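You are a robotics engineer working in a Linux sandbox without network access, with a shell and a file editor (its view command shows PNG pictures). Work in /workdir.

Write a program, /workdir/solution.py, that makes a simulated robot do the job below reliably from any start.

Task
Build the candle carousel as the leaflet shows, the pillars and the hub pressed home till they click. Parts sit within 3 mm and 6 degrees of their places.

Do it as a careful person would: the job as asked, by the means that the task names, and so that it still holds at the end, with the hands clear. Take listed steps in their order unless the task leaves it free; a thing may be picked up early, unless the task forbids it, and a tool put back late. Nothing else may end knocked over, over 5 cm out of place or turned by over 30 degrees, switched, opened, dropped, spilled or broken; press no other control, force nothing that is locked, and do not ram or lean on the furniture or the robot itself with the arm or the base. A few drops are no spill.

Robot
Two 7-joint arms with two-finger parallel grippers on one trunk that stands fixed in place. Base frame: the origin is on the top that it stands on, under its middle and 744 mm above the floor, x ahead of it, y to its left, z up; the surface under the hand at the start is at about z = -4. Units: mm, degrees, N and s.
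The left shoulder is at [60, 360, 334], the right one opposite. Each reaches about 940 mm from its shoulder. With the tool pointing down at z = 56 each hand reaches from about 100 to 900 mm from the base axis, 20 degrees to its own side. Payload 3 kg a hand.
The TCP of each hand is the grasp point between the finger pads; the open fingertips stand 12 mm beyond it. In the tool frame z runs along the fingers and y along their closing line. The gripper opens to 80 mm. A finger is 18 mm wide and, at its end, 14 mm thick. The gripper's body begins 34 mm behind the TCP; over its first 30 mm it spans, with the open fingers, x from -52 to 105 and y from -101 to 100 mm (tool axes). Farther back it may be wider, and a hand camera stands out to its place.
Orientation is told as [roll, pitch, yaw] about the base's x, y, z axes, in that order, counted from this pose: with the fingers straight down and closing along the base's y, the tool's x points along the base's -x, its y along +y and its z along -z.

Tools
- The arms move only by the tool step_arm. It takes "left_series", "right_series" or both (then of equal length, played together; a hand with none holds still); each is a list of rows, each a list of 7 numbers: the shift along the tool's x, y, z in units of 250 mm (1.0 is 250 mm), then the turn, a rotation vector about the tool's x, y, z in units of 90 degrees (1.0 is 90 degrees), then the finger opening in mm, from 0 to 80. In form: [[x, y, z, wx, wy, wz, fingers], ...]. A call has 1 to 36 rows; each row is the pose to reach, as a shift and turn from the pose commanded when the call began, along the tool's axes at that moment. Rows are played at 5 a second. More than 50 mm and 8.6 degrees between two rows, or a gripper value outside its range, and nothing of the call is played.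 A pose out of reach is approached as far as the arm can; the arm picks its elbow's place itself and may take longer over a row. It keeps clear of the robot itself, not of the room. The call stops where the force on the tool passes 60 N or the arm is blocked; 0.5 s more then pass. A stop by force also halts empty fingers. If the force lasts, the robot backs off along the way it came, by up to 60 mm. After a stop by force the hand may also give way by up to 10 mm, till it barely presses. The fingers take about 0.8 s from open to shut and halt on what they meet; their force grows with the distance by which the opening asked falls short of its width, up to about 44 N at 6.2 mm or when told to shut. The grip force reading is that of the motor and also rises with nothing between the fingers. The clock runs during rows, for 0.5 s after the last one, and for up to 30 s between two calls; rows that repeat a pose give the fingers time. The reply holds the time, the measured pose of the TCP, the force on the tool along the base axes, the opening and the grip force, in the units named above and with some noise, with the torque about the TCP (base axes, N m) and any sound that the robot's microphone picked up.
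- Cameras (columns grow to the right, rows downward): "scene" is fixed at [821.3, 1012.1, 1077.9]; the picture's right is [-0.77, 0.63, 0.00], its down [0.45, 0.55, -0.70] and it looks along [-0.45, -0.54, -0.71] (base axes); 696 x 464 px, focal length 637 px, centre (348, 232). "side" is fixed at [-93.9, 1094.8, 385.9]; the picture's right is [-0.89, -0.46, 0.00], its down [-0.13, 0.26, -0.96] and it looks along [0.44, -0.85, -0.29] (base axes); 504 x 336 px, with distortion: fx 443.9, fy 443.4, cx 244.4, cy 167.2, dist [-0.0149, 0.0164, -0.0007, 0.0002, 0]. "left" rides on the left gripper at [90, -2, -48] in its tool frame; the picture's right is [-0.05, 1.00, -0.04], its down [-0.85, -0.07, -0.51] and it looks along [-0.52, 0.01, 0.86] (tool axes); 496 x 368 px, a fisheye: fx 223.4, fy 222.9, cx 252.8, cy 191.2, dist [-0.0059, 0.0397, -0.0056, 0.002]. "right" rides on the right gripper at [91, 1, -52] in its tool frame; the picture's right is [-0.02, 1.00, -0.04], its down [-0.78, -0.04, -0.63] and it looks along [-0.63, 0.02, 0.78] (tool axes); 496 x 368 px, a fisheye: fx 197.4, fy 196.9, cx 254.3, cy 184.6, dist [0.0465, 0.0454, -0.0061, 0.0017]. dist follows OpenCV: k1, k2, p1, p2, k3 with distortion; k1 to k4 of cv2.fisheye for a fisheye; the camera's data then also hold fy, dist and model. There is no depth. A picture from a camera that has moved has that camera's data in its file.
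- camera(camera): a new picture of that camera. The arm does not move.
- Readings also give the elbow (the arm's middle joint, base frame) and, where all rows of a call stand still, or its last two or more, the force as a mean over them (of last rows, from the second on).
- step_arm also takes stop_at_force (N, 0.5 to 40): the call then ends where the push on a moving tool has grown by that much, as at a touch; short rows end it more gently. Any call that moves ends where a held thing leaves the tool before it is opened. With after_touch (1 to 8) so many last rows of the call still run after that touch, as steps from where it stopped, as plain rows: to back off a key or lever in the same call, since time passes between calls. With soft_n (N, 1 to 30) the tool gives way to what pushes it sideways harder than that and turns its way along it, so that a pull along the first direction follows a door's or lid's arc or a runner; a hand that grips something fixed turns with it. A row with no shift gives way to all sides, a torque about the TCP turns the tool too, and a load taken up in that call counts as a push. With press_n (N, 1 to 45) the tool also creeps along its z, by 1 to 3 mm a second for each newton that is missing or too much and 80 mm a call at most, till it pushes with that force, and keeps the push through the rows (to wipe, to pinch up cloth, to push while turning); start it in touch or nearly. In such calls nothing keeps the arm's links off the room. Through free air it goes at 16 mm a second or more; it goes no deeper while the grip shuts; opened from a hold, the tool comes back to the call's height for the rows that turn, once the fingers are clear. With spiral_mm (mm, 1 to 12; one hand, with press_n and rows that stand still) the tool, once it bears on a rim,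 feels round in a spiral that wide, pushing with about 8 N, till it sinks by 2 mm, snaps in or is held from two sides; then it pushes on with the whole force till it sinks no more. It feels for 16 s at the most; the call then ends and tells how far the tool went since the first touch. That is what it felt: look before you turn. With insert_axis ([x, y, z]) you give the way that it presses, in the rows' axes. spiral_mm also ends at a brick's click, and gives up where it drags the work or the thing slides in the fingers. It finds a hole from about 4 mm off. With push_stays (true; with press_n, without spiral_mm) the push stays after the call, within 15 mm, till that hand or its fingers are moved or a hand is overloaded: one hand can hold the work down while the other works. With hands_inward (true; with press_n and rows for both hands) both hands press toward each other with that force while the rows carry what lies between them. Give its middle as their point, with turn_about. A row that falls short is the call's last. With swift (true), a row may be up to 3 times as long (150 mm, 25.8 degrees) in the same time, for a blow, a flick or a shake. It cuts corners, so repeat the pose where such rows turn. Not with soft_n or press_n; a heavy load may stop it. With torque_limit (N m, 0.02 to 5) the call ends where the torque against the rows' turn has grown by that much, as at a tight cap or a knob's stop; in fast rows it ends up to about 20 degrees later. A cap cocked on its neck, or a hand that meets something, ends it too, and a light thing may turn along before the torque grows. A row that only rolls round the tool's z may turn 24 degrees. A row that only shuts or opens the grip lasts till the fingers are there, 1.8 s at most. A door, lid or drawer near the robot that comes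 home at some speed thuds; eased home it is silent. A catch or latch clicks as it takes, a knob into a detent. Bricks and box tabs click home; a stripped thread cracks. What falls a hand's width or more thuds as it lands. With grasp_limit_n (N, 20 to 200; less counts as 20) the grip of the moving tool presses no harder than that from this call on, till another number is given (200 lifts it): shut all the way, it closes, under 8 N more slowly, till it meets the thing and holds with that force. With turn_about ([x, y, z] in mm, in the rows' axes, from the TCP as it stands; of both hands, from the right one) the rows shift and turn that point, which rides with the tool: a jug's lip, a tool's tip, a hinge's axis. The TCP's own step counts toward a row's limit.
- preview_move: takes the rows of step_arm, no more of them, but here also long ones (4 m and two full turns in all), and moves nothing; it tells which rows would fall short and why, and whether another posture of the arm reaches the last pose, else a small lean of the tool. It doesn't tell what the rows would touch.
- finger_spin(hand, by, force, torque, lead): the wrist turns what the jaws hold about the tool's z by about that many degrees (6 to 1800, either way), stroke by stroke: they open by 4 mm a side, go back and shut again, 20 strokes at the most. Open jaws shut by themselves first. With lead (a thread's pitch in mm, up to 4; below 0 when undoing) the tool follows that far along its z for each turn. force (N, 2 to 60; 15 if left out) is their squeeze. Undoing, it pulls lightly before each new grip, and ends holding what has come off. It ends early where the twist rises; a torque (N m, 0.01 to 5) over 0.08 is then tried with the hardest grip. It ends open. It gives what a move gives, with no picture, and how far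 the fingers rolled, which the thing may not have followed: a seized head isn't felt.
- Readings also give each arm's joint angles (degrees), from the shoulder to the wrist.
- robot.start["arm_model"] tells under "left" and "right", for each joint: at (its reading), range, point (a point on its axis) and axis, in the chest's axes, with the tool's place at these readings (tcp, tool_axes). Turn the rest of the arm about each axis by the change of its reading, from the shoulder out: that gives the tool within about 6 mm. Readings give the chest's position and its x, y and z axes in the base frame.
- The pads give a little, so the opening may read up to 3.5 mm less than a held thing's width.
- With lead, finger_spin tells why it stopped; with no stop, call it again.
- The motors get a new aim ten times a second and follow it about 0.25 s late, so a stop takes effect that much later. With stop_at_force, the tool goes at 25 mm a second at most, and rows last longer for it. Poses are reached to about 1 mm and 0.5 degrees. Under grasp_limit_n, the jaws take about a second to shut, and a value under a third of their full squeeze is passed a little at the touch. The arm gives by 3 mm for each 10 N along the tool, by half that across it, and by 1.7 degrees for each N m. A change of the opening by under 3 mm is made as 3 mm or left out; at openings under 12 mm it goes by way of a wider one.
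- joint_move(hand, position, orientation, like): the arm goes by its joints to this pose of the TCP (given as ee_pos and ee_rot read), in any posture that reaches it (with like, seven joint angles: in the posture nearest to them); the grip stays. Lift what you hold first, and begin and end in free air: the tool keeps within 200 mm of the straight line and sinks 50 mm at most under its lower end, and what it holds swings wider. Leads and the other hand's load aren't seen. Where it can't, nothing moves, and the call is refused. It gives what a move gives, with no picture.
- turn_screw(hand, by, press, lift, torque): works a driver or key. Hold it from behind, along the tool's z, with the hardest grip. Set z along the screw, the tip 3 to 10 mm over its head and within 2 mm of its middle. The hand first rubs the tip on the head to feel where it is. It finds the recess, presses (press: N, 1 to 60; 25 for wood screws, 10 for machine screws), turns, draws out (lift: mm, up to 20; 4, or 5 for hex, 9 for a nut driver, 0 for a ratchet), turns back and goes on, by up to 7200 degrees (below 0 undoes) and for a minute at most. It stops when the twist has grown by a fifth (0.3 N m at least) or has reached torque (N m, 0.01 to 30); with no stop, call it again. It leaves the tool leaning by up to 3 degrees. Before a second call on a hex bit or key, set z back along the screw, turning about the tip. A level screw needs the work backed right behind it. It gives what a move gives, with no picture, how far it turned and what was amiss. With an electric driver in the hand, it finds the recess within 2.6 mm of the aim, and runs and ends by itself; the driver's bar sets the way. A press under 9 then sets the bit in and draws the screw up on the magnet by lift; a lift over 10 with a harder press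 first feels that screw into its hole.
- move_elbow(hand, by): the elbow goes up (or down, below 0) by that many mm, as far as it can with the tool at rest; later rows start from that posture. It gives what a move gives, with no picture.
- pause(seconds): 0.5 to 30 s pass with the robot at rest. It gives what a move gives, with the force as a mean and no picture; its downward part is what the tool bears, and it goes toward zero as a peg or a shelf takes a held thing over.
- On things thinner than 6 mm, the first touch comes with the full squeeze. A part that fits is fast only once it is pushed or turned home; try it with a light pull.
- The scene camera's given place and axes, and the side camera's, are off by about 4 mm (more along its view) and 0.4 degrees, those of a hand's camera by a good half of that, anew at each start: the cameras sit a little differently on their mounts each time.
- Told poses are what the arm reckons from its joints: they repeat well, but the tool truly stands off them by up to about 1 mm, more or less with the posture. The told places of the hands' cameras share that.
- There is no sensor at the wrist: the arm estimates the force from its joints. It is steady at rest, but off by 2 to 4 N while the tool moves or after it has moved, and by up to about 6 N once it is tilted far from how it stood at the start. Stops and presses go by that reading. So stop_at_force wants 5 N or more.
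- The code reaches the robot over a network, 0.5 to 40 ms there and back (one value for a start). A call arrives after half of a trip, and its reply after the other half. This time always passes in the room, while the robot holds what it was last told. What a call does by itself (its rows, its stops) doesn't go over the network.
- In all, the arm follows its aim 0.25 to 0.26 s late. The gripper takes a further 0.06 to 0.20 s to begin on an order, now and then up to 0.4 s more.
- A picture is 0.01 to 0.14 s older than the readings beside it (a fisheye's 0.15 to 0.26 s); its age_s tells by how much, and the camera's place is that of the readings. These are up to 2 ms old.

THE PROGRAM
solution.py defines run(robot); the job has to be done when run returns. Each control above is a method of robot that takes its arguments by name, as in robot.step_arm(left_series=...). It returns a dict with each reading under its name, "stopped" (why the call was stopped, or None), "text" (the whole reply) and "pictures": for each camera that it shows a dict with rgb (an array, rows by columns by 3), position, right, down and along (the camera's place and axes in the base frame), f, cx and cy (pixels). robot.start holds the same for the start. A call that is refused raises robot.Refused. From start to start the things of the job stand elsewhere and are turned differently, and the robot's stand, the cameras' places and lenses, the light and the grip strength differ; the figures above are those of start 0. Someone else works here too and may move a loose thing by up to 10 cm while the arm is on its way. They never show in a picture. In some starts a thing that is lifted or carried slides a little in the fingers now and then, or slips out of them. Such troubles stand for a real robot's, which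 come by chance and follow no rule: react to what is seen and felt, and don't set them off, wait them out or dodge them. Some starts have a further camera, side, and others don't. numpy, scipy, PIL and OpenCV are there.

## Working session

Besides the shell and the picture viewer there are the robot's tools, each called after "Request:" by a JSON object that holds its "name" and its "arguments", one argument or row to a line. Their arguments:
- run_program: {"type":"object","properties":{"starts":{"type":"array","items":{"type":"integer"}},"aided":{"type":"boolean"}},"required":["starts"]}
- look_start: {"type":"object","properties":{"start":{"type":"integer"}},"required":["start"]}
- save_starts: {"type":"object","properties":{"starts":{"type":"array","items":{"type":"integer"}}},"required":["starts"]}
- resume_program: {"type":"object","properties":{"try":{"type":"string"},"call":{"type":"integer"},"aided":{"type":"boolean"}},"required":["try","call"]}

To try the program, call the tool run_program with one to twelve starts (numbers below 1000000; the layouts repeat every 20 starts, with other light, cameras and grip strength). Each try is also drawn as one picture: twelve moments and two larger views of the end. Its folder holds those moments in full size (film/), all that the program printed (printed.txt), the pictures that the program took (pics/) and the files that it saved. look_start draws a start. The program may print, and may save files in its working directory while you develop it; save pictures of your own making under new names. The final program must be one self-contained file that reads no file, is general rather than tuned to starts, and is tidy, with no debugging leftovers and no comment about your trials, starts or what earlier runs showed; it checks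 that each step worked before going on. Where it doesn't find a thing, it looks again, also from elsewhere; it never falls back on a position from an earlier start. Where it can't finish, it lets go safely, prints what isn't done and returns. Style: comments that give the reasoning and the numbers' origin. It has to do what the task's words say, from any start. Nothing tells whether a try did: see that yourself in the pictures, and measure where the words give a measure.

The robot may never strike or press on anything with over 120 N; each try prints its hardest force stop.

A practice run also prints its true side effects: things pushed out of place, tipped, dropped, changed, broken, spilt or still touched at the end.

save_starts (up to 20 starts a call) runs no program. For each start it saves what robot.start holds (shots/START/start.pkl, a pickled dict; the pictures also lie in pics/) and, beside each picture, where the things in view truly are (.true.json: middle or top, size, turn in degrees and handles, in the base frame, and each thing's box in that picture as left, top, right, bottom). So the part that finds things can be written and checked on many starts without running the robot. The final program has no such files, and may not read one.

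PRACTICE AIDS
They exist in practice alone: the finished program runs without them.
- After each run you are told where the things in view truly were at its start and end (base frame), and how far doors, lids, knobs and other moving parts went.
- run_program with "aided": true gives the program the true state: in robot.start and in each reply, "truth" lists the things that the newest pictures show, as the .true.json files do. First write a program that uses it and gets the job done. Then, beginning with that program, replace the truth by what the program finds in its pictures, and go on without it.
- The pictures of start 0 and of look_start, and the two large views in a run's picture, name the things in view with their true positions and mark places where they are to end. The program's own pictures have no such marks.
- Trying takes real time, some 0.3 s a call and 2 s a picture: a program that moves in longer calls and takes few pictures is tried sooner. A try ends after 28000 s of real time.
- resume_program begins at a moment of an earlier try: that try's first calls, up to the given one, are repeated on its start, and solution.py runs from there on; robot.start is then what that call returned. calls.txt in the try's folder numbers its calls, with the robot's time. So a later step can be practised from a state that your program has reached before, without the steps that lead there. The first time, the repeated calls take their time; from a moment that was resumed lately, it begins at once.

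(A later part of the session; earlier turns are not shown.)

View /workdir/v/scenes0.png

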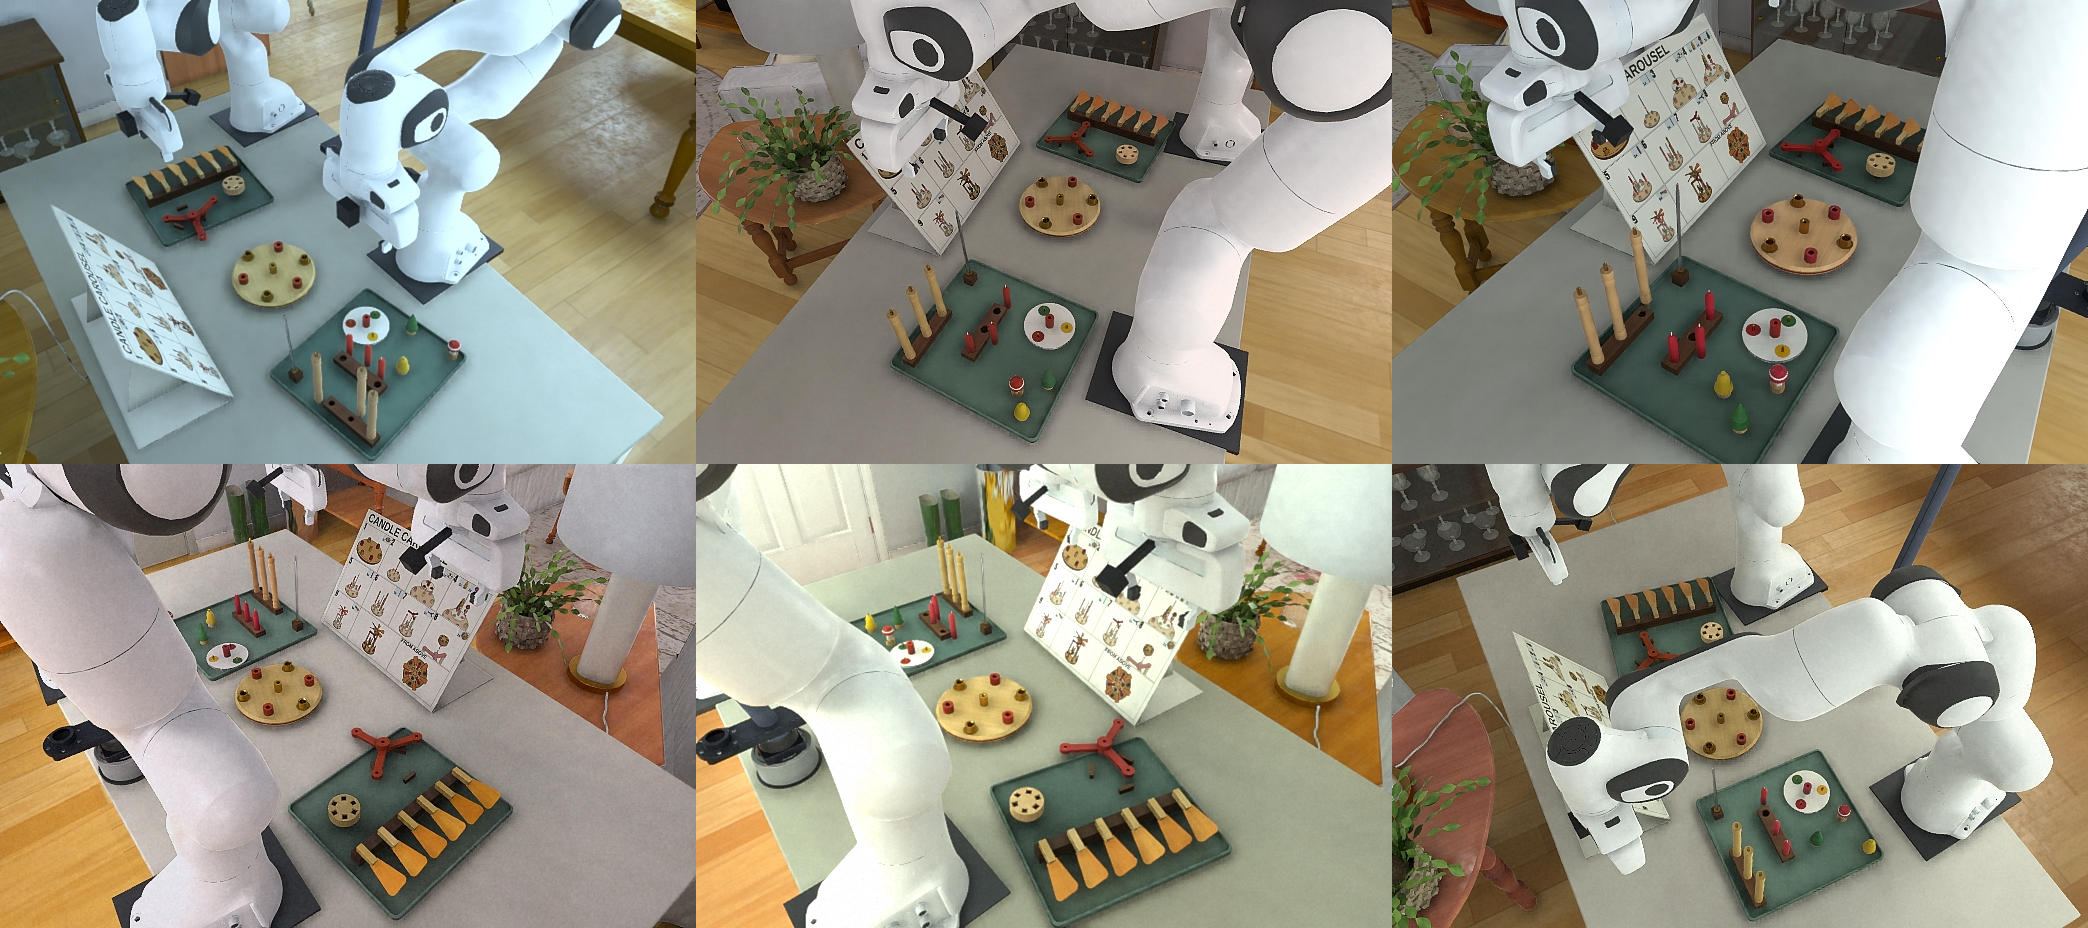

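View /workdir/v/leaf.png

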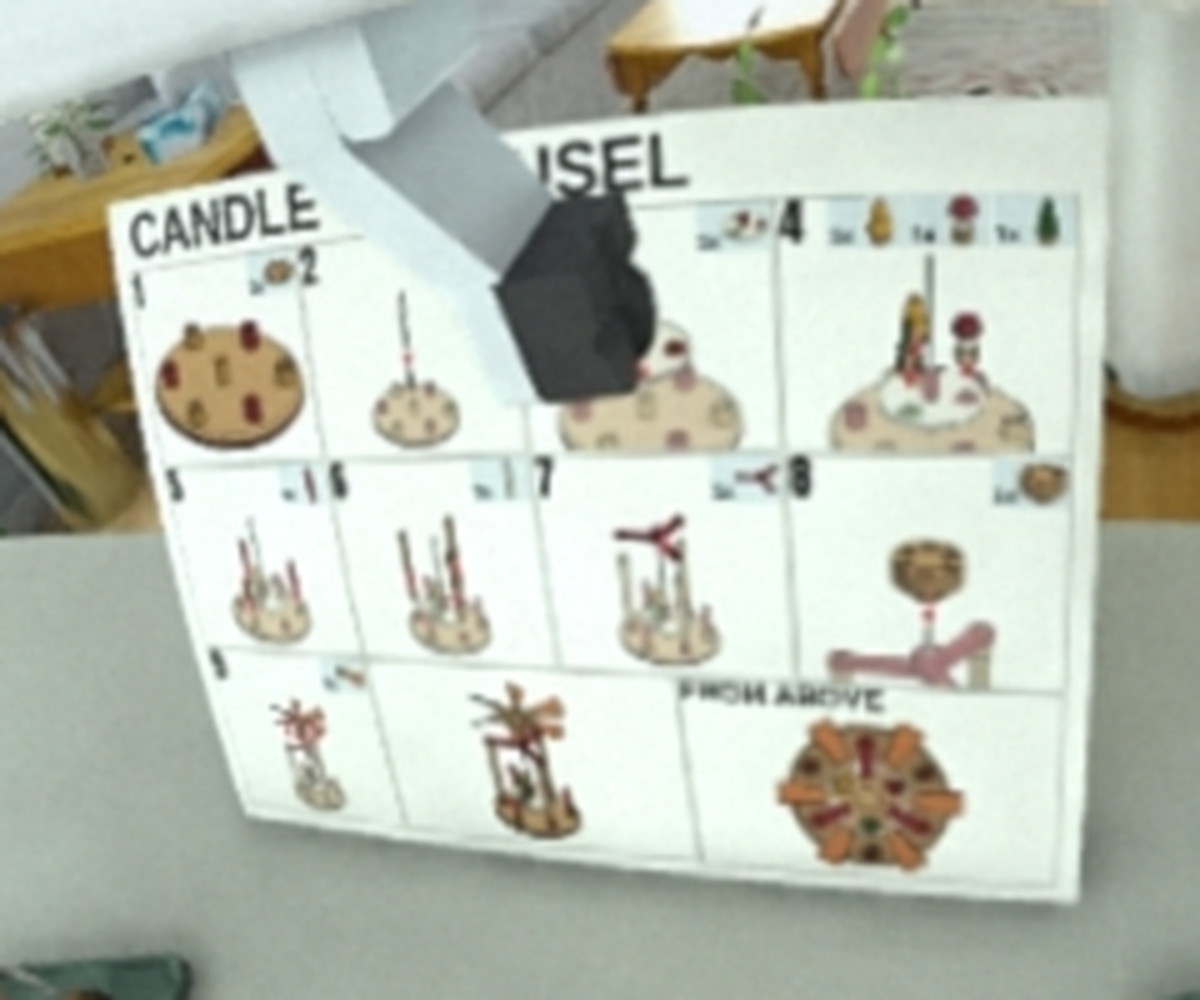

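View /workdir/v/scenes1.png

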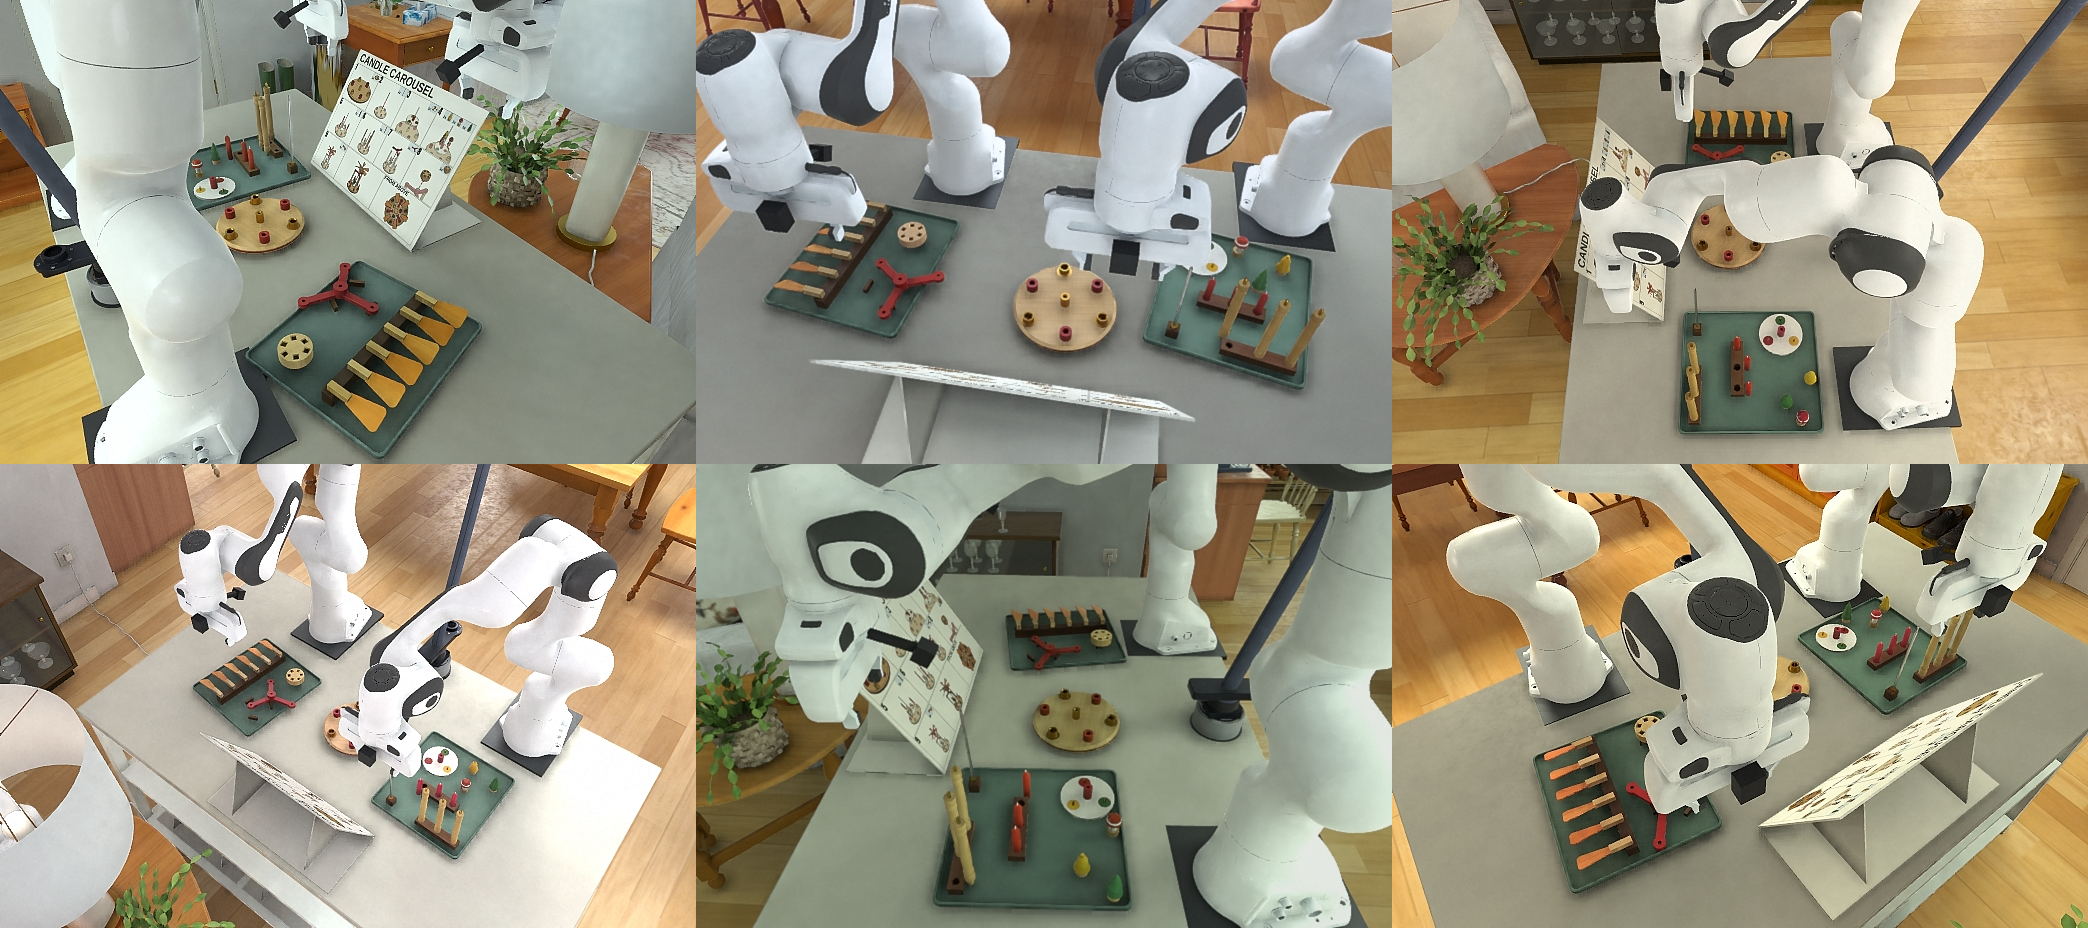

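```bash
cd /workdir; python3 -c "
import json,glob,pickle
alln=set()
for i in range(20):
    names={}
    for f in glob.glob(f'shots/{i}/pics/*.true.json'):
        for t in json.load(open(f))['things']:
            names[(t['name'],tuple(t['centre']))]=t; alln.add(t['name'])
    s=pickle.load(open(f'shots/{i}/start.pkl','rb'))
    g=lambda n:[(t['centre'],t['yaw'],t['tilt']) for k,t in names.items() if k[0]==n]
    b=[t for k,t in names.items() if k[0]=='carousel base']
    print(i,'base',b[0]['centre'][:2],b[0]['size'][0],b[0]['yaw'],b[0]['foot_top_z'],'sp',g('spindle'),'cr',g('three-armed crown'),'side' in s)
    print('    ',s['left_ee_pos'],s['left_ee_rot'],s['right_ee_pos'],s['right_ee_rot'],s['left']['f'],s['right']['f'],s['left']['along'],s['right']['along'])
print(alln)
"
```

```text
0 base [362.0, 183.0] 185.0 -105.0 [-4.0, 39.0] sp [([481.0, 424.0, 100.0], -81.0, 3)] cr [([416.0, -66.0, 19.0], 76.0, 7)] FalseTraceback (most recent call last):
  File "<string>", line 13, in <module>
    print('    ',s['left_ee_pos'],s['left_ee_rot'],s['right_ee_pos'],s['right_ee_rot'],s['left']['f'],s['right']['f'],s['left']['along'],s['right']['along'])
                                                                                       ~^^^^^^^^
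KeyError: 'left'
```

```bash
cd /workdir; python3 -c "
import json,glob,pickle
alln=set()
for i in range(20):
    names={}
    for f in glob.glob(f'shots/{i}/pics/*.true.json'):
        for t in json.load(open(f))['things']:
            names[(t['name'],tuple(t['centre']))]=t; alln.add(t['name'])
    s=pickle.load(open(f'shots/{i}/start.pkl','rb'))
    P=s['pictures']
    g=lambda n:[(t['centre'],t['yaw'],t['tilt']) for k,t in names.items() if k[0]==n]
    b=[t for k,t in names.items() if k[0]=='carousel base']
    print(i,'base',b[0]['centre'][:2],b[0]['size'][0],b[0]['yaw'],b[0]['foot_top_z'],'sp',g('spindle'),'cr',g('three-armed crown'),'side' in P)
    print('    ',s['left_ee_pos'],s['left_ee_rot'],s['right_ee_pos'],s['right_ee_rot'],P['left']['f'],P['right']['f'],P['left']['along'],P['right']['along'],P['left']['rgb'].shape)
print(alln)
from PIL import Image
for c in ('left','right'):
    W=Image.new('RGB',(496*4,368*3))
    for j in range(12):
        W.paste(Image.open(f'shots/{j}/pics/000_{c}.png'),((j%4)*496,(j//4)*368))
    W.save(f'v/{c}s.png')
"
```

```text
0 base [362.0, 183.0] 185.0 -105.0 [-4.0, 39.0] sp [([481.0, 424.0, 100.0], -81.0, 3)] cr [([416.0, -66.0, 19.0], 76.0, 7)] True
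     [313.5, 436.0, 314.2] [0.1, 0.1, 0.1] [485.2, 0.3, 323.2] [0.0, 0.0, 0.0] 223.4 197.4 [ 0.5139  0.0111 -0.8578] [ 0.6281  0.0218 -0.7778] (368, 496, 3)
1 base [349.0, 31.0] 190.0 -66.0 [-3.0, 41.0] sp [([457.0, 291.0, 104.0], -97.0, 3)] cr [([386.0, -227.0, 23.0], -99.0, 0)] True
     [486.2, 297.0, 343.4] [0.0, 0.0, 0.0] [554.0, -85.4, 333.7] [0.0, 0.0, 0.0] 220.4 202.3 [ 0.5124 -0.0567 -0.8568] [ 0.6035 -0.0068 -0.7974] (368, 496, 3)
2 base [368.0, 30.0] 191.0 -81.0 [-2.0, 42.0] sp [([478.0, 236.0, 106.0], -87.0, 2)] cr [([471.0, -229.0, 25.0], -90.0, 0)] True
     [582.5, 313.8, 267.8] [0.1, 0.0, 0.0] [550.7, -185.4, 338.4] [0.0, 0.1, 0.0] 209.2 214.6 [ 0.499   0.0448 -0.8654] [ 0.5724  0.0211 -0.8197] (368, 496, 3)
3 base [327.0, 5.0] 187.0 -105.0 [-6.0, 37.0] sp [([485.0, 197.0, 99.0], -85.0, 3)] cr [([436.0, -254.0, 20.0], -15.0, 6)] True
     [514.7, 220.2, 289.6] [0.0, 0.0, 0.1] [526.8, -270.7, 348.0] [0.0, 0.0, 0.0] 222.3 211.8 [ 0.5677 -0.0308 -0.8227] [ 0.5215 -0.0263 -0.8529] (368, 496, 3)
4 base [349.0, -104.0] 186.0 -54.0 [-3.0, 40.0] sp [([510.0, 120.0, 102.0], -94.0, 2)] cr [([437.0, -325.0, 19.0], 143.0, 0)] True
     [635.9, 15.6, 251.0] [0.0, 0.0, 0.0] [445.1, -416.0, 347.5] [-0.1, 0.0, 0.1] 206.6 212.5 [ 0.4911  0.0669 -0.8685] [ 0.6134 -0.0678 -0.7869] (368, 496, 3)
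5 base [355.0, -36.0] 189.0 -109.0 [-5.0, 38.0] sp [([470.0, 148.0, 101.0], -96.0, 2)] cr [([403.0, -296.0, 20.0], -96.0, 0)] True
     [673.7, 180.5, 262.2] [0.0, 0.0, 0.0] [558.3, -376.0, 317.8] [0.1, 0.0, -0.1] 213.5 214.5 [ 0.4887 -0.0234 -0.8721] [ 0.6031 -0.0239 -0.7973] (368, 496, 3)
6 base [302.0, 40.0] 192.0 -74.0 [-4.0, 40.0] sp [([466.0, 223.0, 104.0], -90.0, 2)] cr [([354.0, -256.0, 22.0], -67.0, 2)] True
     [567.6, 239.7, 304.6] [0.1, 0.1, 0.1] [641.5, -231.0, 321.5] [0.0, 0.0, 0.0] 215.2 210.0 [ 0.6073  0.0627 -0.792 ] [ 0.5223  0.0296 -0.8523] (368, 496, 3)
7 base [397.0, -70.0] 189.0 -80.0 [-1.0, 42.0] sp [([419.0, 125.0, 105.0], -101.0, 2)] cr [([398.0, -365.0, 25.0], 114.0, 0)] True
     [516.5, 17.1, 284.8] [0.0, 0.1, 0.0] [504.5, -442.7, 263.0] [0.0, 0.0, -0.1] 205.7 223.1 [ 0.5604  0.0038 -0.8282] [ 0.5068 -0.0658 -0.8595] (368, 496, 3)
8 base [394.0, -54.0] 198.0 -122.0 [-6.0, 39.0] sp [([473.0, 208.0, 105.0], -91.0, 2)] cr [([423.0, -290.0, 20.0], 86.0, 2)] True
     [599.6, 195.9, 255.8] [0.0, 0.0, -0.1] [484.1, -213.8, 335.0] [0.0, 0.0, 0.0] 211.6 210.4 [ 0.5783  0.0534 -0.814 ] [ 0.6258 -0.0158 -0.7799] (368, 496, 3)
9 base [339.0, -43.0] 185.0 -60.0 [-9.0, 34.0] sp [([474.0, 172.0, 95.0], -91.0, 3)] cr [([420.0, -312.0, 18.0], -16.0, 9)] True
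     [534.4, 169.4, 260.0] [-0.1, -0.1, 0.1] [506.3, -359.8, 325.2] [0.1, 0.1, 0.0] 206.8 209.4 [ 0.6052  0.0333 -0.7953] [ 0.5793 -0.0112 -0.8151] (368, 496, 3)
10 base [304.0, 3.0] 187.0 -102.0 [0.0, 43.0] sp [([503.0, 184.0, 105.0], -91.0, 3)] cr [([369.0, -236.0, 25.0], 66.0, 3)] True
     [606.2, 273.1, 302.0] [0.0, 0.0, 0.0] [583.0, -298.0, 304.5] [0.0, 0.0, 0.0] 214.5 214.2 [ 0.5851  0.0433 -0.8098] [ 0.5821 -0.0086 -0.813 ] (368, 496, 3)
11 base [292.0, 6.0] 187.0 -56.0 [-2.0, 41.0] sp [([450.0, 229.0, 103.0], -84.0, 3)] cr [([462.0, -297.0, 22.0], 91.0, 4)] True
     [540.0, 212.2, 295.1] [0.0, 0.0, 0.0] [625.9, -264.2, 280.5] [0.0, 0.0, 0.0] 211.4 222.4 [ 0.4875  0.0456 -0.8719] [ 0.4959 -0.0169 -0.8682] (368, 496, 3)
12 base [347.0, -145.0] 186.0 -105.0 [-8.0, 35.0] sp [([461.0, 109.0, 97.0], -92.0, 2)] cr [([380.0, -324.0, 9.0], -168.0, 11)] True
     [546.5, 24.1, 340.6] [-0.1, 0.1, 0.0] [484.1, -360.7, 306.0] [0.0, 0.0, 0.0] 215.0 211.8 [ 0.5401 -0.06   -0.8395] [ 0.5359  0.0084 -0.8443] (368, 496, 3)
13 base [367.0, -132.0] 191.0 -113.0 [-3.0, 40.0] sp [([423.0, 56.0, 104.0], -78.0, 2)] cr [([446.0, -398.0, 23.0], -78.0, 0)] True
     [608.9, 2.8, 287.9] [0.0, 0.0, 0.0] [509.0, -438.1, 302.1] [0.3, -0.1, -0.1] 220.1 221.7 [ 0.5835 -0.0437 -0.811 ] [ 0.5094 -0.0123 -0.8604] (368, 496, 3)
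14 base [349.0, -38.0] 186.0 -86.0 [-8.0, 34.0] sp [([510.0, 226.0, 96.0], -77.0, 2)] cr [([426.0, -322.0, 15.0], -19.0, 6)] True
     [627.4, 203.7, 318.6] [0.0, 0.0, 0.1] [505.6, -280.3, 257.8] [0.0, 0.0, 0.0] 205.7 213.7 [ 0.6212  0.0607 -0.7813] [ 0.5119  0.0365 -0.8583] (368, 496, 3)
15 base [385.0, -126.0] 198.0 -84.0 [-7.0, 38.0] sp [([460.0, 130.0, 104.0], -81.0, 2)] cr [([438.0, -361.0, 19.0], 49.0, 3)] True
     [485.2, -5.8, 312.2] [0.0, -0.1, 0.1] [447.1, -336.7, 319.5] [0.0, 0.0, 0.0] 226.9 232.2 [ 0.5222 -0.0415 -0.8518] [ 0.5332  0.0045 -0.846 ] (368, 496, 3)
16 base [335.0, 9.0] 186.0 -46.0 [-7.0, 36.0] sp [([461.0, 194.0, 98.0], -90.0, 3)] cr [([412.0, -260.0, 19.0], 56.0, 0)] True
     [480.5, 220.5, 314.2] [0.0, 0.0, 0.0] [631.5, -246.6, 302.4] [0.0, 0.0, 0.1] 224.4 215.0 [ 0.6261 -0.0041 -0.7798] [ 0.5209  0.0077 -0.8536] (368, 496, 3)
17 base [368.0, 20.0] 188.0 -91.0 [-6.0, 38.0] sp [([475.0, 227.0, 100.0], -83.0, 3)] cr [([443.0, -241.0, 19.0], -70.0, 12)] True
     [544.4, 269.8, 283.2] [0.0, 0.0, 0.0] [578.9, -242.7, 349.1] [0.0, 0.0, 0.0] 212.3 212.5 [ 0.5364  0.0643 -0.8415] [ 0.5859 -0.016  -0.8102] (368, 496, 3)
18 base [367.0, -129.0] 197.0 -102.0 [-8.0, 37.0] sp [([431.0, 104.0, 103.0], -89.0, 3)] cr [([419.0, -408.0, 19.0], 83.0, 0)] True
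     [583.0, -24.0, 322.8] [0.0, 0.0, 0.0] [517.6, -429.3, 256.2] [-0.1, -0.1, 0.1] 227.7 211.1 [ 0.5799 -0.0586 -0.8126] [ 0.6174  0.0201 -0.7864] (368, 496, 3)
19 base [334.0, 26.0] 195.0 -101.0 [-4.0, 41.0] sp [([515.0, 238.0, 106.0], -97.0, 2)] cr [([375.0, -169.0, 15.0], -88.0, 8)] True
     [582.4, 293.3, 300.7] [0.0, -0.1, 0.0] [578.7, -228.6, 331.8] [0.0, 0.1, -0.1] 215.5 227.1 [ 0.5877  0.029  -0.8086] [ 0.5151 -0.0263 -0.8568] (368, 496, 3)
{'toadstool', 'vane', 'fir tree', 'three-armed crown', 'wooden bell', 'small red candle', 'carousel base', 'spindle', 'carousel disc'}
```

View /workdir/v/lefts.png

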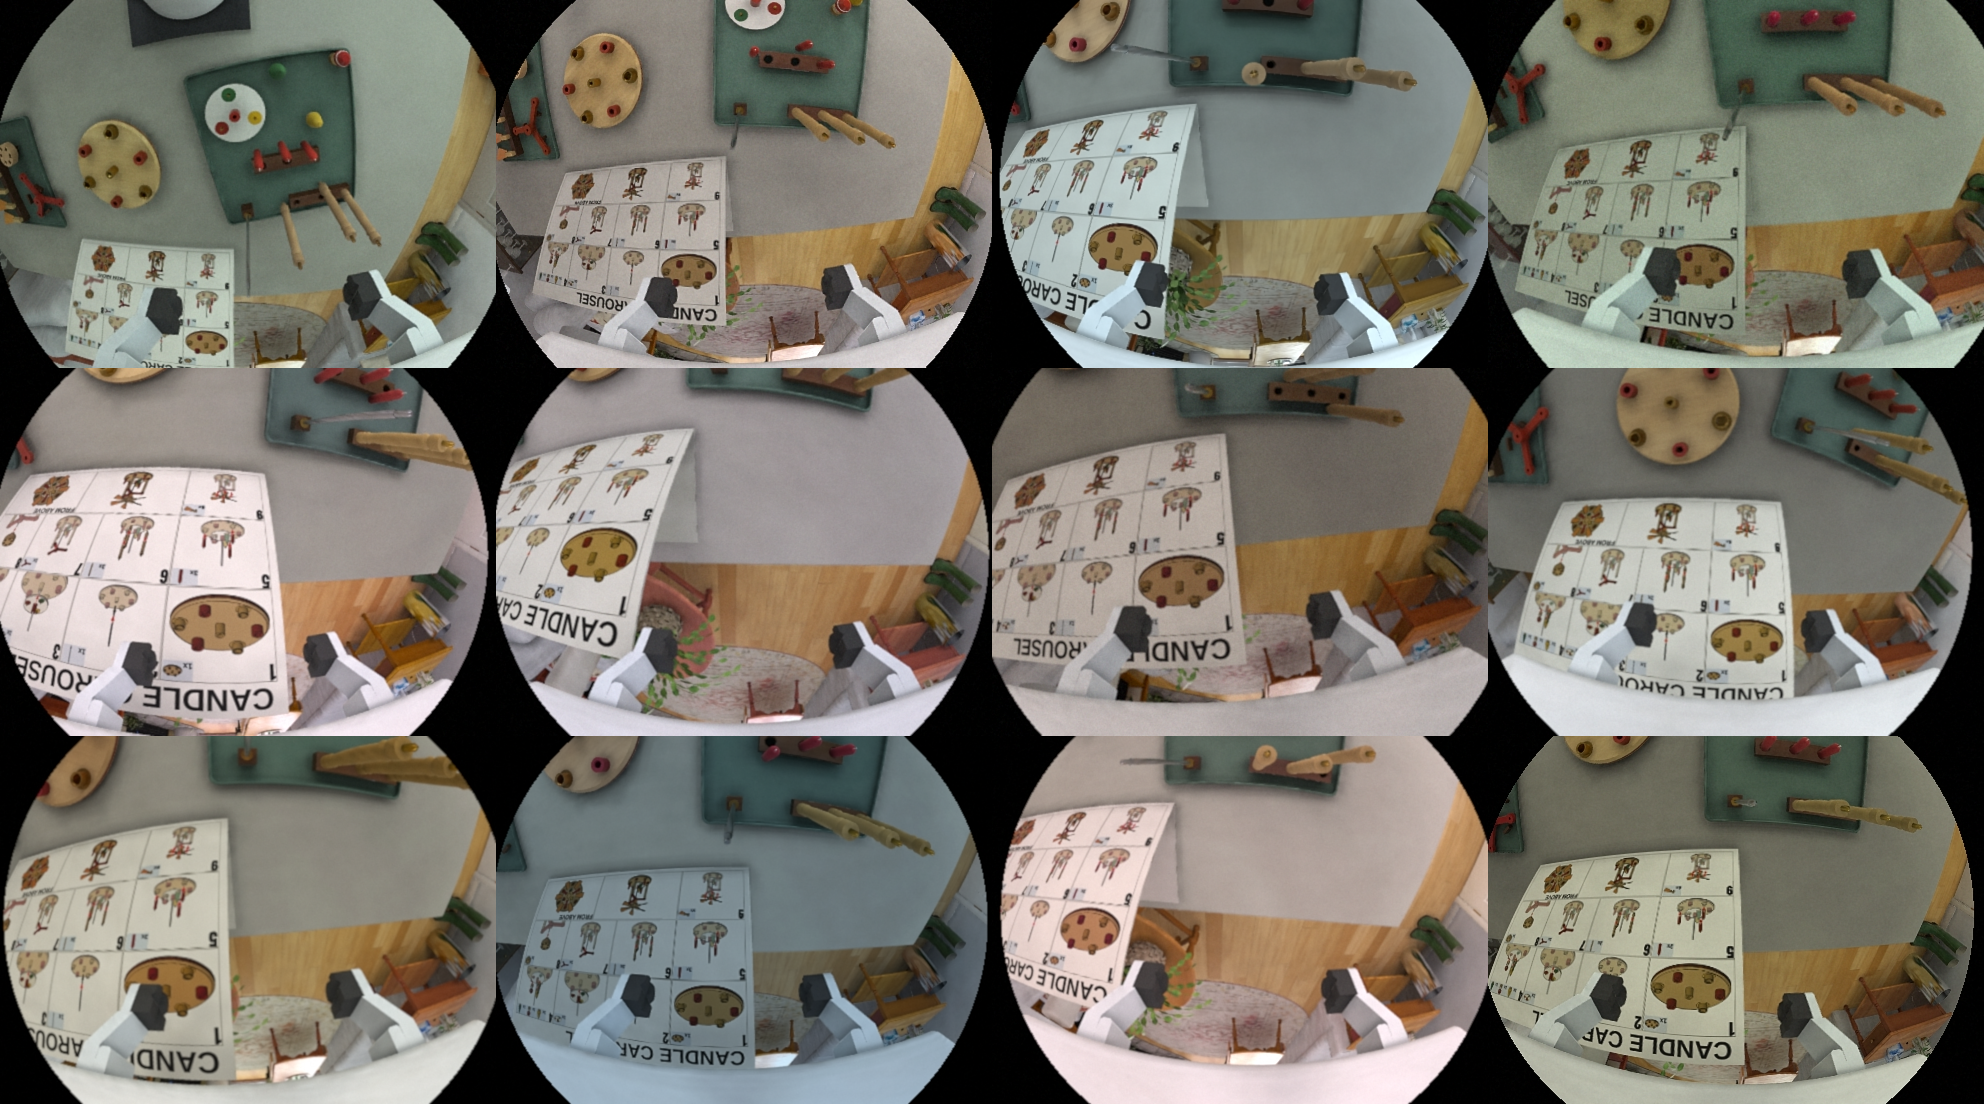

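```bash
mkdir -p /workdir/dev && cd /workdir && cat > dev/x_lib.py <<'EOF'
import numpy as np, pickle, cv2
from scipy.spatial.transform import Rotation as Rot
DOWN=np.diag([-1.,1.,-1.])
def rpy(r,p,y): return Rot.from_euler('xyz',[r,p,y],degrees=True).as_matrix()@DOWN
def A(*a): return np.array(a,float)
class Arm:
    def __init__(s,robot,name):
        s.r=robot; s.n=name; s.take(robot.start); s.sync(); s.g=s.w
    def take(s,o):
        s.o=o; s.mp=np.array(o[s.n+'_ee_pos'],float); s.mR=rpy(*o[s.n+'_ee_rot']); s.w=o[s.n+'_gripper_width']; s.F=np.array(o[s.n+'_wrist_force'])
    def sync(s): s.p=s.mp.copy(); s.R=s.mR.copy()
    def rows(s,poses):
        return [list(map(float,list(s.R.T@(p-s.p)/250)+list(Rot.from_matrix(s.R.T@R).as_rotvec(degrees=True)/90)+[g])) for p,R,g in poses]
    def play(s,poses,**k):
        o=s.r.step_arm(**{s.n+'_series':s.rows(poses)},**k); s.take(o)
        s.p,s.R,s.g=poses[-1]
        if o['stopped'] or k.get('press_n'): s.sync()
        return o
    def go(s,p=None,R=None,g=None,v=40,w=8,**k):
        p=s.p if p is None else np.array(p,float); R=s.R if R is None else R; g=s.g if g is None else g
        rv=Rot.from_matrix(s.R.T@R).as_rotvec(); p0,R0=s.p,s.R
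        n=int(max(1,np.ceil(np.linalg.norm(p-p0)/v),np.ceil(np.degrees(np.linalg.norm(rv))/w)))
        P=[(p0+(p-p0)*t,R0@Rot.from_rotvec(rv*t).as_matrix(),g) for t in np.arange(1,n+1)/n]
        for i in range(0,n,20 if not k else 36):
            o=s.play(P[i:i+(20 if not k else 36)],**k)
            if o['stopped']: print('STOP',o['stopped']); break
        return o
    def pic(s):
        s.r.pause(seconds=0.5)
        o=s.r.camera(camera=s.n); s.take(o); return o['pictures'][s.n]
EOF
cat > dev/cam.py <<'EOF'
import numpy as np, cv2, json
def load(path):
    c=json.load(open(path.replace('.png','.json')))
    for k in('position','right','down','along','dist'):
        if k in c: c[k]=np.array(c[k],float)
    c['rgb']=cv2.imread(path)[:,:,::-1].copy(); return c
def proj(c,P):
    P=np.asarray(P,float); d=P-c['position']; x=d@c['right'];y=d@c['down'];z=d@c['along']
    fy=c.get('fy',c['f'])
    if c.get('model')=='fisheye':
        r=np.hypot(x,y)+1e-9; t=np.arctan2(r,z); k=c['dist']; td=t*(1+k[0]*t**2+k[1]*t**4+k[2]*t**6+k[3]*t**8)
        return np.stack([c['cx']+c['f']*td*x/r,c['cy']+fy*td*y/r],-1)
    return np.stack([c['cx']+c['f']*x/z,c['cy']+fy*y/z],-1)
def ray(c,uv):
    uv=np.asarray(uv,float); x=(uv[...,0]-c['cx'])/c['f']; y=(uv[...,1]-c['cy'])/c.get('fy',c['f'])
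    if c.get('model')=='fisheye':
        td=np.hypot(x,y)+1e-9; k=c['dist']; T=np.linspace(0,1.6,2000); t=np.interp(td,T*(1+k[0]*T**2+k[1]*T**4+k[2]*T**6+k[3]*T**8),T)
        v=np.stack([np.sin(t)*x/td,np.sin(t)*y/td,np.cos(t)],-1)
    else: v=np.stack([x,y,np.ones_like(x)],-1)
    v=v@np.array([c['right'],c['down'],c['along']]); return v/np.linalg.norm(v,axis=-1,keepdims=True)
def tri(obs):
    M=np.zeros((3,3));b=np.zeros(3)
    for c,uv in obs:
        d=ray(c,uv);Q=np.eye(3)-np.outer(d,d);M+=Q;b+=Q@c['position']
    return np.linalg.solve(M,b)
def onz(c,uv,z):
    d=ray(c,uv); return c['position']+d*((z-c['position'][2])/d[...,2])[...,None]
EOF
cd dev; python3 -c "
from cam import *
s=load('../shots/0/pics/000_scene.png');r=load('../shots/0/pics/000_right.png')
print(tri([(s,(51,206)),(r,(228,290))]),tri([(s,(120,365)),(r,(428,269))]),tri([(s,(232,397)),(r,(401,146))]),onz(r,(234,129),0))
print('hub',onz(s,(233,184),20), 'pillars',onz(s,(320,402),0),onz(s,(363,422),20),onz(s,(371,436),20))
"
```

```text
[697.07017478 -37.23656122 254.72731393] [749.97138013 381.25888039 254.87053637] [ 5.92623287e+02  3.87501651e+02 -3.80017495e-01] [551.61570803 -27.50121819   0.        ]
hub [ 274.52100865 -114.73691206   20.        ] pillars [471.34514873 501.03875808   0.        ] [442.28262496 591.49648717  20.        ] [448.73232005 621.08423902  20.        ]
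```

```bash
cd /workdir && cat dev/x_lib.py - > solution.py <<'EOF'
def run(robot):
    L=Arm(robot,'left'); R=Arm(robot,'right')
    print([m for m in dir(robot) if not m.startswith('_')])
    print(robot.start.get('truth'))
    CAM=A(90,0,-50)
    def camat(a,c,Rm): 
        o=a.go(c-Rm@CAM,Rm); print(a.n,a.p.round(1),a.mp,o[a.n+'_joint angles']); p=a.pic(); print(set(t['name'] for t in a.o.get('truth',[]))); return o
    R.go(A(300,-300,330))
    b0,b1,t0=A(552,-27,0),A(593,387,0),A(701,-40,255)
    n=np.cross(b1-b0,t0-b0); n/=-np.linalg.norm(n)
    L.go(A(420,350,400))
    for v,us in ((0.75,(0.85,0.6,0.38,0.15)),(0.46,(0.15,0.38,0.6,0.85)),(0.2,(0.8,0.55,0.2))):
        for u in us:
            c=b0+u*(b1-b0)+v*(t0-b0)+n*135
            o=camat(L,c,rpy(0,-30,-6))
    print(o['text']); print(o.keys(), o['pictures'].keys())
    L.go(A(400,150,200),rpy(0,0,0))
    camat(L,A(362,183,200),rpy(0,20,0))
    camat(L,A(260,183,130),rpy(0,0,0))
    L.go(A(330,300,200))
    camat(L,A(240,418,150),rpy(0,0,0))
    L.go(A(300,400,330))
    R.go(A(380,-150,200))
    camat(R,A(416,-66,140),rpy(0,20,0))
    camat(R,A(340,-66,110),rpy(0,0,0))
    camat(R,A(275,-115,130),rpy(0,20,0))
    camat(R,A(215,-115,100),rpy(0,0,0))
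    camat(R,A(300,-230,140),rpy(0,20,0))
    camat(R,A(300,-230,110),rpy(0,0,0))
    camat(R,A(345,-140,110),rpy(0,0,-90))
EOF
```

```text
(no output)
```

Request:
{"name": "run_program", "arguments": {
  "starts": [0],
  "aided": true
}}

```text
start 0: the program crashed; ended at 7 s after 5 calls; force stops 0; side effects: none; picture: runs/002_start0/film.png
truly, at the start (base frame, mm): carousel base middle [362.0, 183.0, 17.0], turned -105.0 degrees; spindle middle [481.0, 424.0, 100.0], turned -81.0 degrees; carousel disc middle [292.0, 418.0, 16.0], turned -76.0 degrees; fir tree middle [227.0, 486.0, 29.0], turned -48.0 degrees; toadstool middle [205.0, 582.0, 23.0], turned 109.0 degrees; wooden bell middle [306.0, 544.0, 24.0], turned 148.0 degrees; three-armed crown middle [416.0, -66.0, 19.0], turned 76.0 degrees; vane middle [229.0, -225.0, 23.0], turned -95.0 degrees; vane middle [275.0, -229.0, 23.0], turned -95.0 degrees; vane middle [321.0, -234.0, 23.0], turned -95.0 degrees; vane middle [367.0, -238.0, 23.0], turned -95.0 degrees; vane middle [413.0, -242.0, 23.0], turned -95.0 degrees; vane middle [459.0, -247.0, 23.0], turned -95.0 degrees; small red candle middle [352.0, 531.0, 34.0], turned -41.0 degrees; small red candle middle [351.0, 491.0, 34.0], turned -1.0 degrees; small red candle middle [362.0, 449.0, 34.0], turned 20.0 degrees
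truly, at the end (base frame, mm): carousel base middle [362.0, 183.0, 17.0], turned -105.0 degrees; spindle middle [481.0, 424.0, 100.0], turned -81.0 degrees; carousel disc middle [292.0, 418.0, 16.0], turned -76.0 degrees; fir tree middle [227.0, 486.0, 29.0], turned -48.0 degrees; toadstool middle [205.0, 582.0, 23.0], turned 109.0 degrees; wooden bell middle [306.0, 544.0, 24.0], turned 148.0 degrees; three-armed crown middle [416.0, -66.0, 19.0], turned 76.0 degrees; vane middle [229.0, -225.0, 23.0], turned -95.0 degrees; vane middle [275.0, -229.0, 23.0], turned -95.0 degrees; vane middle [321.0, -234.0, 23.0], turned -95.0 degrees; vane middle [367.0, -238.0, 23.0], turned -95.0 degrees; vane middle [413.0, -242.0, 23.0], turned -95.0 degrees; vane middle [459.0, -247.0, 23.0], turned -95.0 degrees; small red candle middle [352.0, 531.0, 34.0], turned -41.0 degrees; small red candle middle [351.0, 491.0, 34.0], turned -1.0 degrees; small red candle middle [362.0, 449.0, 34.0], turned 20.0 degrees
0, 46.0], 'yaw': 148.0, 'tilt': 0, 'foot_top_z': [1.0, 47.0]}, {'name': 'three-armed crown', 'centre': [416.0, -66.0, 19.0], 'size': [124.0, 140.0, 19.0], 'yaw': 76.0, 'tilt': 7, 'foot_top_z': [0.0, 37.0]}, {'name': 'vane', 'centre': [229.0, -225.0, 23.0], 'size': [92.0, 32.0, 33.0], 'yaw': -95.0, 'tilt': 2, 'foot_top_z': [6.0, 41.0]}, {'name': 'vane', 'centre': [275.0, -229.0, 23.0], 'size': [92.0, 32.0, 33.0], 'yaw': -95.0, 'tilt': 2, 'foot_top_z': [6.0, 41.0]}, {'name': 'vane', 'centre': [321.0, -234.0, 23.0], 'size': [92.0, 32.0, 33.0], 'yaw': -95.0, 'tilt': 2, 'foot_top_z': [6.0, 41.0]}, {'name': 'vane', 'centre': [367.0, -238.0, 23.0], 'size': [92.0, 32.0, 33.0], 'yaw': -95.0, 'tilt': 2, 'foot_top_z': [6.0, 41.0]}, {'name': 'vane', 'centre': [413.0, -242.0, 23.0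], 'size': [92.0, 32.0, 33.0], 'yaw': -95.0, 'tilt': 2, 'foot_top_z': [6.0, 41.0]}, {'name': 'vane', 'centre': [459.0, -247.0, 23.0], 'size': [92.0, 32.0, 33.0], 'yaw': -95.0, 'tilt': 2, 'foot_top_z': [6.0, 41.0]}, {'name': 'small red candle', 'centre': [352.0, 531.0, 34.0], 'size': [13.0, 13.0, 67.0], 'yaw': -41.0, 'tilt': 0, 'foot_top_z': [1.0, 68.0]}, {'name': 'small red candle', 'centre': [351.0, 491.0, 34.0], 'size': [13.0, 13.0, 67.0], 'yaw': -1.0, 'tilt': 0, 'foot_top_z': [1.0, 68.0]}, {'name': 'small red candle', 'centre': [362.0, 449.0, 34.0], 'size': [13.0, 13.0, 67.0], 'yaw': 20.0, 'tilt': 0, 'foot_top_z': [1.0, 68.0]}]
left [685.1 315.9 261.2] [685.  315.8 261.6] [17.0, 9.6, -12.0, 129.5, 11.4, 11.2, -10.9]
Traceback (most recent call last):
  File "solution.py", line 45, in run
    o=camat(L,c,rpy(0,-30,-6))
  File "solution.py", line 37, in camat
    o=a.go(c-Rm@CAM,Rm); print(a.n,a.p.round(1),a.mp,o[a.n+'_joint angles']); p=a.pic(); print(set(t['name'] for t in a.o.get('truth',[]))); return o
                                                                                ~~~~~^^
  File "solution.py", line 30, in pic
    o=s.r.camera(camera=s.n); s.take(o); return o['pictures'][s.n]
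                              ~~~~~~^^^
  File "solution.py", line 10, in take
    s.o=o; s.mp=np.array(o[s.n+'_ee_pos'],float); s.mR=rpy(*o[s.n+'_ee_rot']); s.w=o[s.n+'_gripper_width']; s.F=np.array(o[s.n+'_wrist_force'])
                         ~^^^^^^^^^^^^^^^
KeyError: 'left_ee_pos'
```

```bash
cd /workdir && sed -i "s/o=s.r.camera(camera=s.n); s.take(o); return/o=s.r.camera(camera=s.n); s.co=o; return/" dev/x_lib.py solution.py && sed -i "s/a.o.get('truth'/a.co.get('truth'/; /print(robot.start.get/d" solution.py; head -c 600 runs/002_start0/printed.txt; ls -R runs/002_start0; cat runs/002_start0/calls.txt
```

```text
['Refused', 'start']
[{'name': 'carousel base', 'centre': [362.0, 183.0, 17.0], 'size': [185.0, 185.0, 43.0], 'yaw': -105.0, 'tilt': 0, 'foot_top_z': [-4.0, 39.0]}, {'name': 'spindle', 'centre': [481.0, 424.0, 100.0], 'size': [13.0, 13.0, 199.0], 'yaw': -81.0, 'tilt': 3, 'foot_top_z': [0.0, 200.0]}, {'name': 'carousel disc', 'centre': [292.0, 418.0, 16.0], 'size': [96.0, 96.0, 31.0], 'yaw': -76.0, 'tilt': 0, 'foot_top_z': [1.0, 32.0]}, {'name': 'fir tree', 'centre': [227.0, 486.0, 29.0], 'size': [25.0, 25.0, 57.0], 'yaw': -48.0, 'tilt': 0, 'foot_top_z': [1.0, 58.0]}, {'name': 'toadstool', 'cenruns/002_start0:
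calls.txt
film
film.png
pics
printed.txt
solution.py

runs/002_start0/film:
00_0s.png
01_0s.png
02_0s.png
03_6s.png
04_6s.png
05_6s.png
06_6s.png
07_6s.png
08_6s.png
09_7s.png
10_7s.png
11_7s.png

runs/002_start0/pics:
000_left.json
000_left.png
000_right.json
000_right.png
000_scene.json
000_scene.png
000_side.json
000_side.png
006_left.json
006_left.png
1 2.5 s step_arm
2 4.0 s step_arm
3 6.3 s step_arm
4 7.3 s pause
5 7.4 s camera
```

Request:
{"name": "run_program", "arguments": {
  "starts": [0],
  "aided": true
}}

```text
start 0: the program ran to its end; ended at 61 s after 69 calls; force stops 0; side effects: none; picture: runs/003_start0/film.png
truly, at the start (base frame, mm): carousel base middle [362.0, 183.0, 17.0], turned -105.0 degrees; spindle middle [481.0, 424.0, 100.0], turned -81.0 degrees; carousel disc middle [292.0, 418.0, 16.0], turned -76.0 degrees; fir tree middle [227.0, 486.0, 29.0], turned -48.0 degrees; toadstool middle [205.0, 582.0, 23.0], turned 109.0 degrees; wooden bell middle [306.0, 544.0, 24.0], turned 148.0 degrees; three-armed crown middle [416.0, -66.0, 19.0], turned 76.0 degrees; vane middle [229.0, -225.0, 23.0], turned -95.0 degrees; vane middle [275.0, -229.0, 23.0], turned -95.0 degrees; vane middle [321.0, -234.0, 23.0], turned -95.0 degrees; vane middle [367.0, -238.0, 23.0], turned -95.0 degrees; vane middle [413.0, -242.0, 23.0], turned -95.0 degrees; vane middle [459.0, -247.0, 23.0], turned -95.0 degrees; small red candle middle [352.0, 531.0, 34.0], turned -41.0 degrees; small red candle middle [351.0, 491.0, 34.0], turned -1.0 degrees; small red candle middle [362.0, 449.0, 34.0], turned 20.0 degrees
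truly, at the end (base frame, mm): carousel base middle [362.0, 183.0, 17.0], turned -105.0 degrees; spindle middle [481.0, 424.0, 100.0], turned -81.0 degrees; carousel disc middle [292.0, 418.0, 16.0], turned -76.0 degrees; fir tree middle [227.0, 486.0, 29.0], turned -48.0 degrees; toadstool middle [205.0, 582.0, 23.0], turned 109.0 degrees; wooden bell middle [306.0, 544.0, 24.0], turned 148.0 degrees; three-armed crown middle [416.0, -66.0, 19.0], turned 76.0 degrees; vane middle [229.0, -225.0, 23.0], turned -95.0 degrees; vane middle [275.0, -229.0, 23.0], turned -95.0 degrees; vane middle [321.0, -234.0, 23.0], turned -95.0 degrees; vane middle [367.0, -238.0, 23.0], turned -95.0 degrees; vane middle [413.0, -242.0, 23.0], turned -95.0 degrees; vane middle [459.0, -247.0, 23.0], turned -95.0 degrees; small red candle middle [352.0, 531.0, 34.0], turned -41.0 degrees; small red candle middle [351.0, 491.0, 34.0], turned -1.0 degrees; small red candle middle [362.0, 449.0, 34.0], turned 20.0 degrees
ght_wrist_force', 'right_ft_torque', 'right_gripper_width', 'right_gripper_force', 'right_joint angles', 'right_elbow', "left joints allow a turn about the tool's z of", 'chest position', 'chest axes', 'truth', 'pictures']) dict_keys([])
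left [429.5 183.  122.2] [429.7 182.1 122.6] [130.2, -25.9, -109.8, 140.7, -21.4, 51.8, 38.9]
{'wooden bell', 'three-armed crown', 'fir tree', 'small red candle', 'spindle', 'toadstool', 'vane', 'carousel base', 'carousel disc'}
left [350. 183.  80.] [349.9 182.6  80.6] [134.5, -8.3, -111.9, 164.9, -33.1, 13.9, 54.7]
{'wooden bell', 'three-armed crown', 'fir tree', 'small red candle', 'spindle', 'toadstool', 'vane', 'carousel base', 'carousel disc'}
left [330. 418. 100.] [330.5 339.  166.8] [50.5, -53.0, -63.5, 173.6, -59.2, 56.0, 43.3]
{'wooden bell', 'three-armed crown', 'fir tree', 'small red candle', 'spindle', 'toadstool', 'vane', 'carousel base', 'carousel disc'}
right [483.5 -66.   62.2] [483.2 -66.1  62. ] [32.4, 28.8, -0.3, 120.2, 14.4, 49.2, 20.6]
{'wooden bell', 'three-armed crown', 'fir tree', 'small red candle', 'spindle', 'toadstool', 'vane', 'carousel base', 'carousel disc'}
right [430. -66.  60.] [429.9 -65.7  60.6] [44.2, 19.6, -4.8, 141.7, 5.4, 18.8, 34.7]
{'wooden bell', 'three-armed crown', 'fir tree', 'small red candle', 'spindle', 'toadstool', 'vane', 'carousel base', 'carousel disc'}
right [ 342.5 -115.    52.2] [ 342.1 -114.6   52.2] [33.7, 14.6, 4.4, 148.8, 20.2, 33.9, 19.6]
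{'wooden bell', 'three-armed crown', 'fir tree', 'small red candle', 'spindle', 'toadstool', 'vane', 'carousel base', 'carousel disc'}
right [ 305. -115.   50.] [ 304.7 -114.9   50.1] [50.1, 10.2, -3.7, 164.0, 4.6, 5.6, 41.8]
{'wooden bell', 'three-armed crown', 'fir tree', 'small red candle', 'spindle', 'toadstool', 'vane', 'carousel base', 'carousel disc'}
right [ 367.5 -230.    62.2] [ 367.3 -230.1   62.5] [23.2, 9.3, -2.0, 154.6, 13.2, 35.6, 9.1]
{'wooden bell', 'three-armed crown', 'fir tree', 'small red candle', 'spindle', 'toadstool', 'vane', 'carousel base', 'carousel disc'}
right [ 390. -230.   60.] [ 390.1 -230.    59.8] [27.6, 8.5, -4.8, 162.9, 4.8, 8.8, 18.2]
{'wooden bell', 'three-armed crown', 'fir tree', 'small red candle', 'spindle', 'toadstool', 'vane', 'carousel base', 'carousel disc'}
right [ 345. -230.   60.] [ 345.  -230.2   60.1] [50.0, 5.4, -20.1, 169.6, 18.5, 5.5, 101.7]
{'wooden bell', 'three-armed crown', 'fir tree', 'small red candle', 'spindle', 'toadstool', 'vane', 'carousel base', 'carousel disc'}
```

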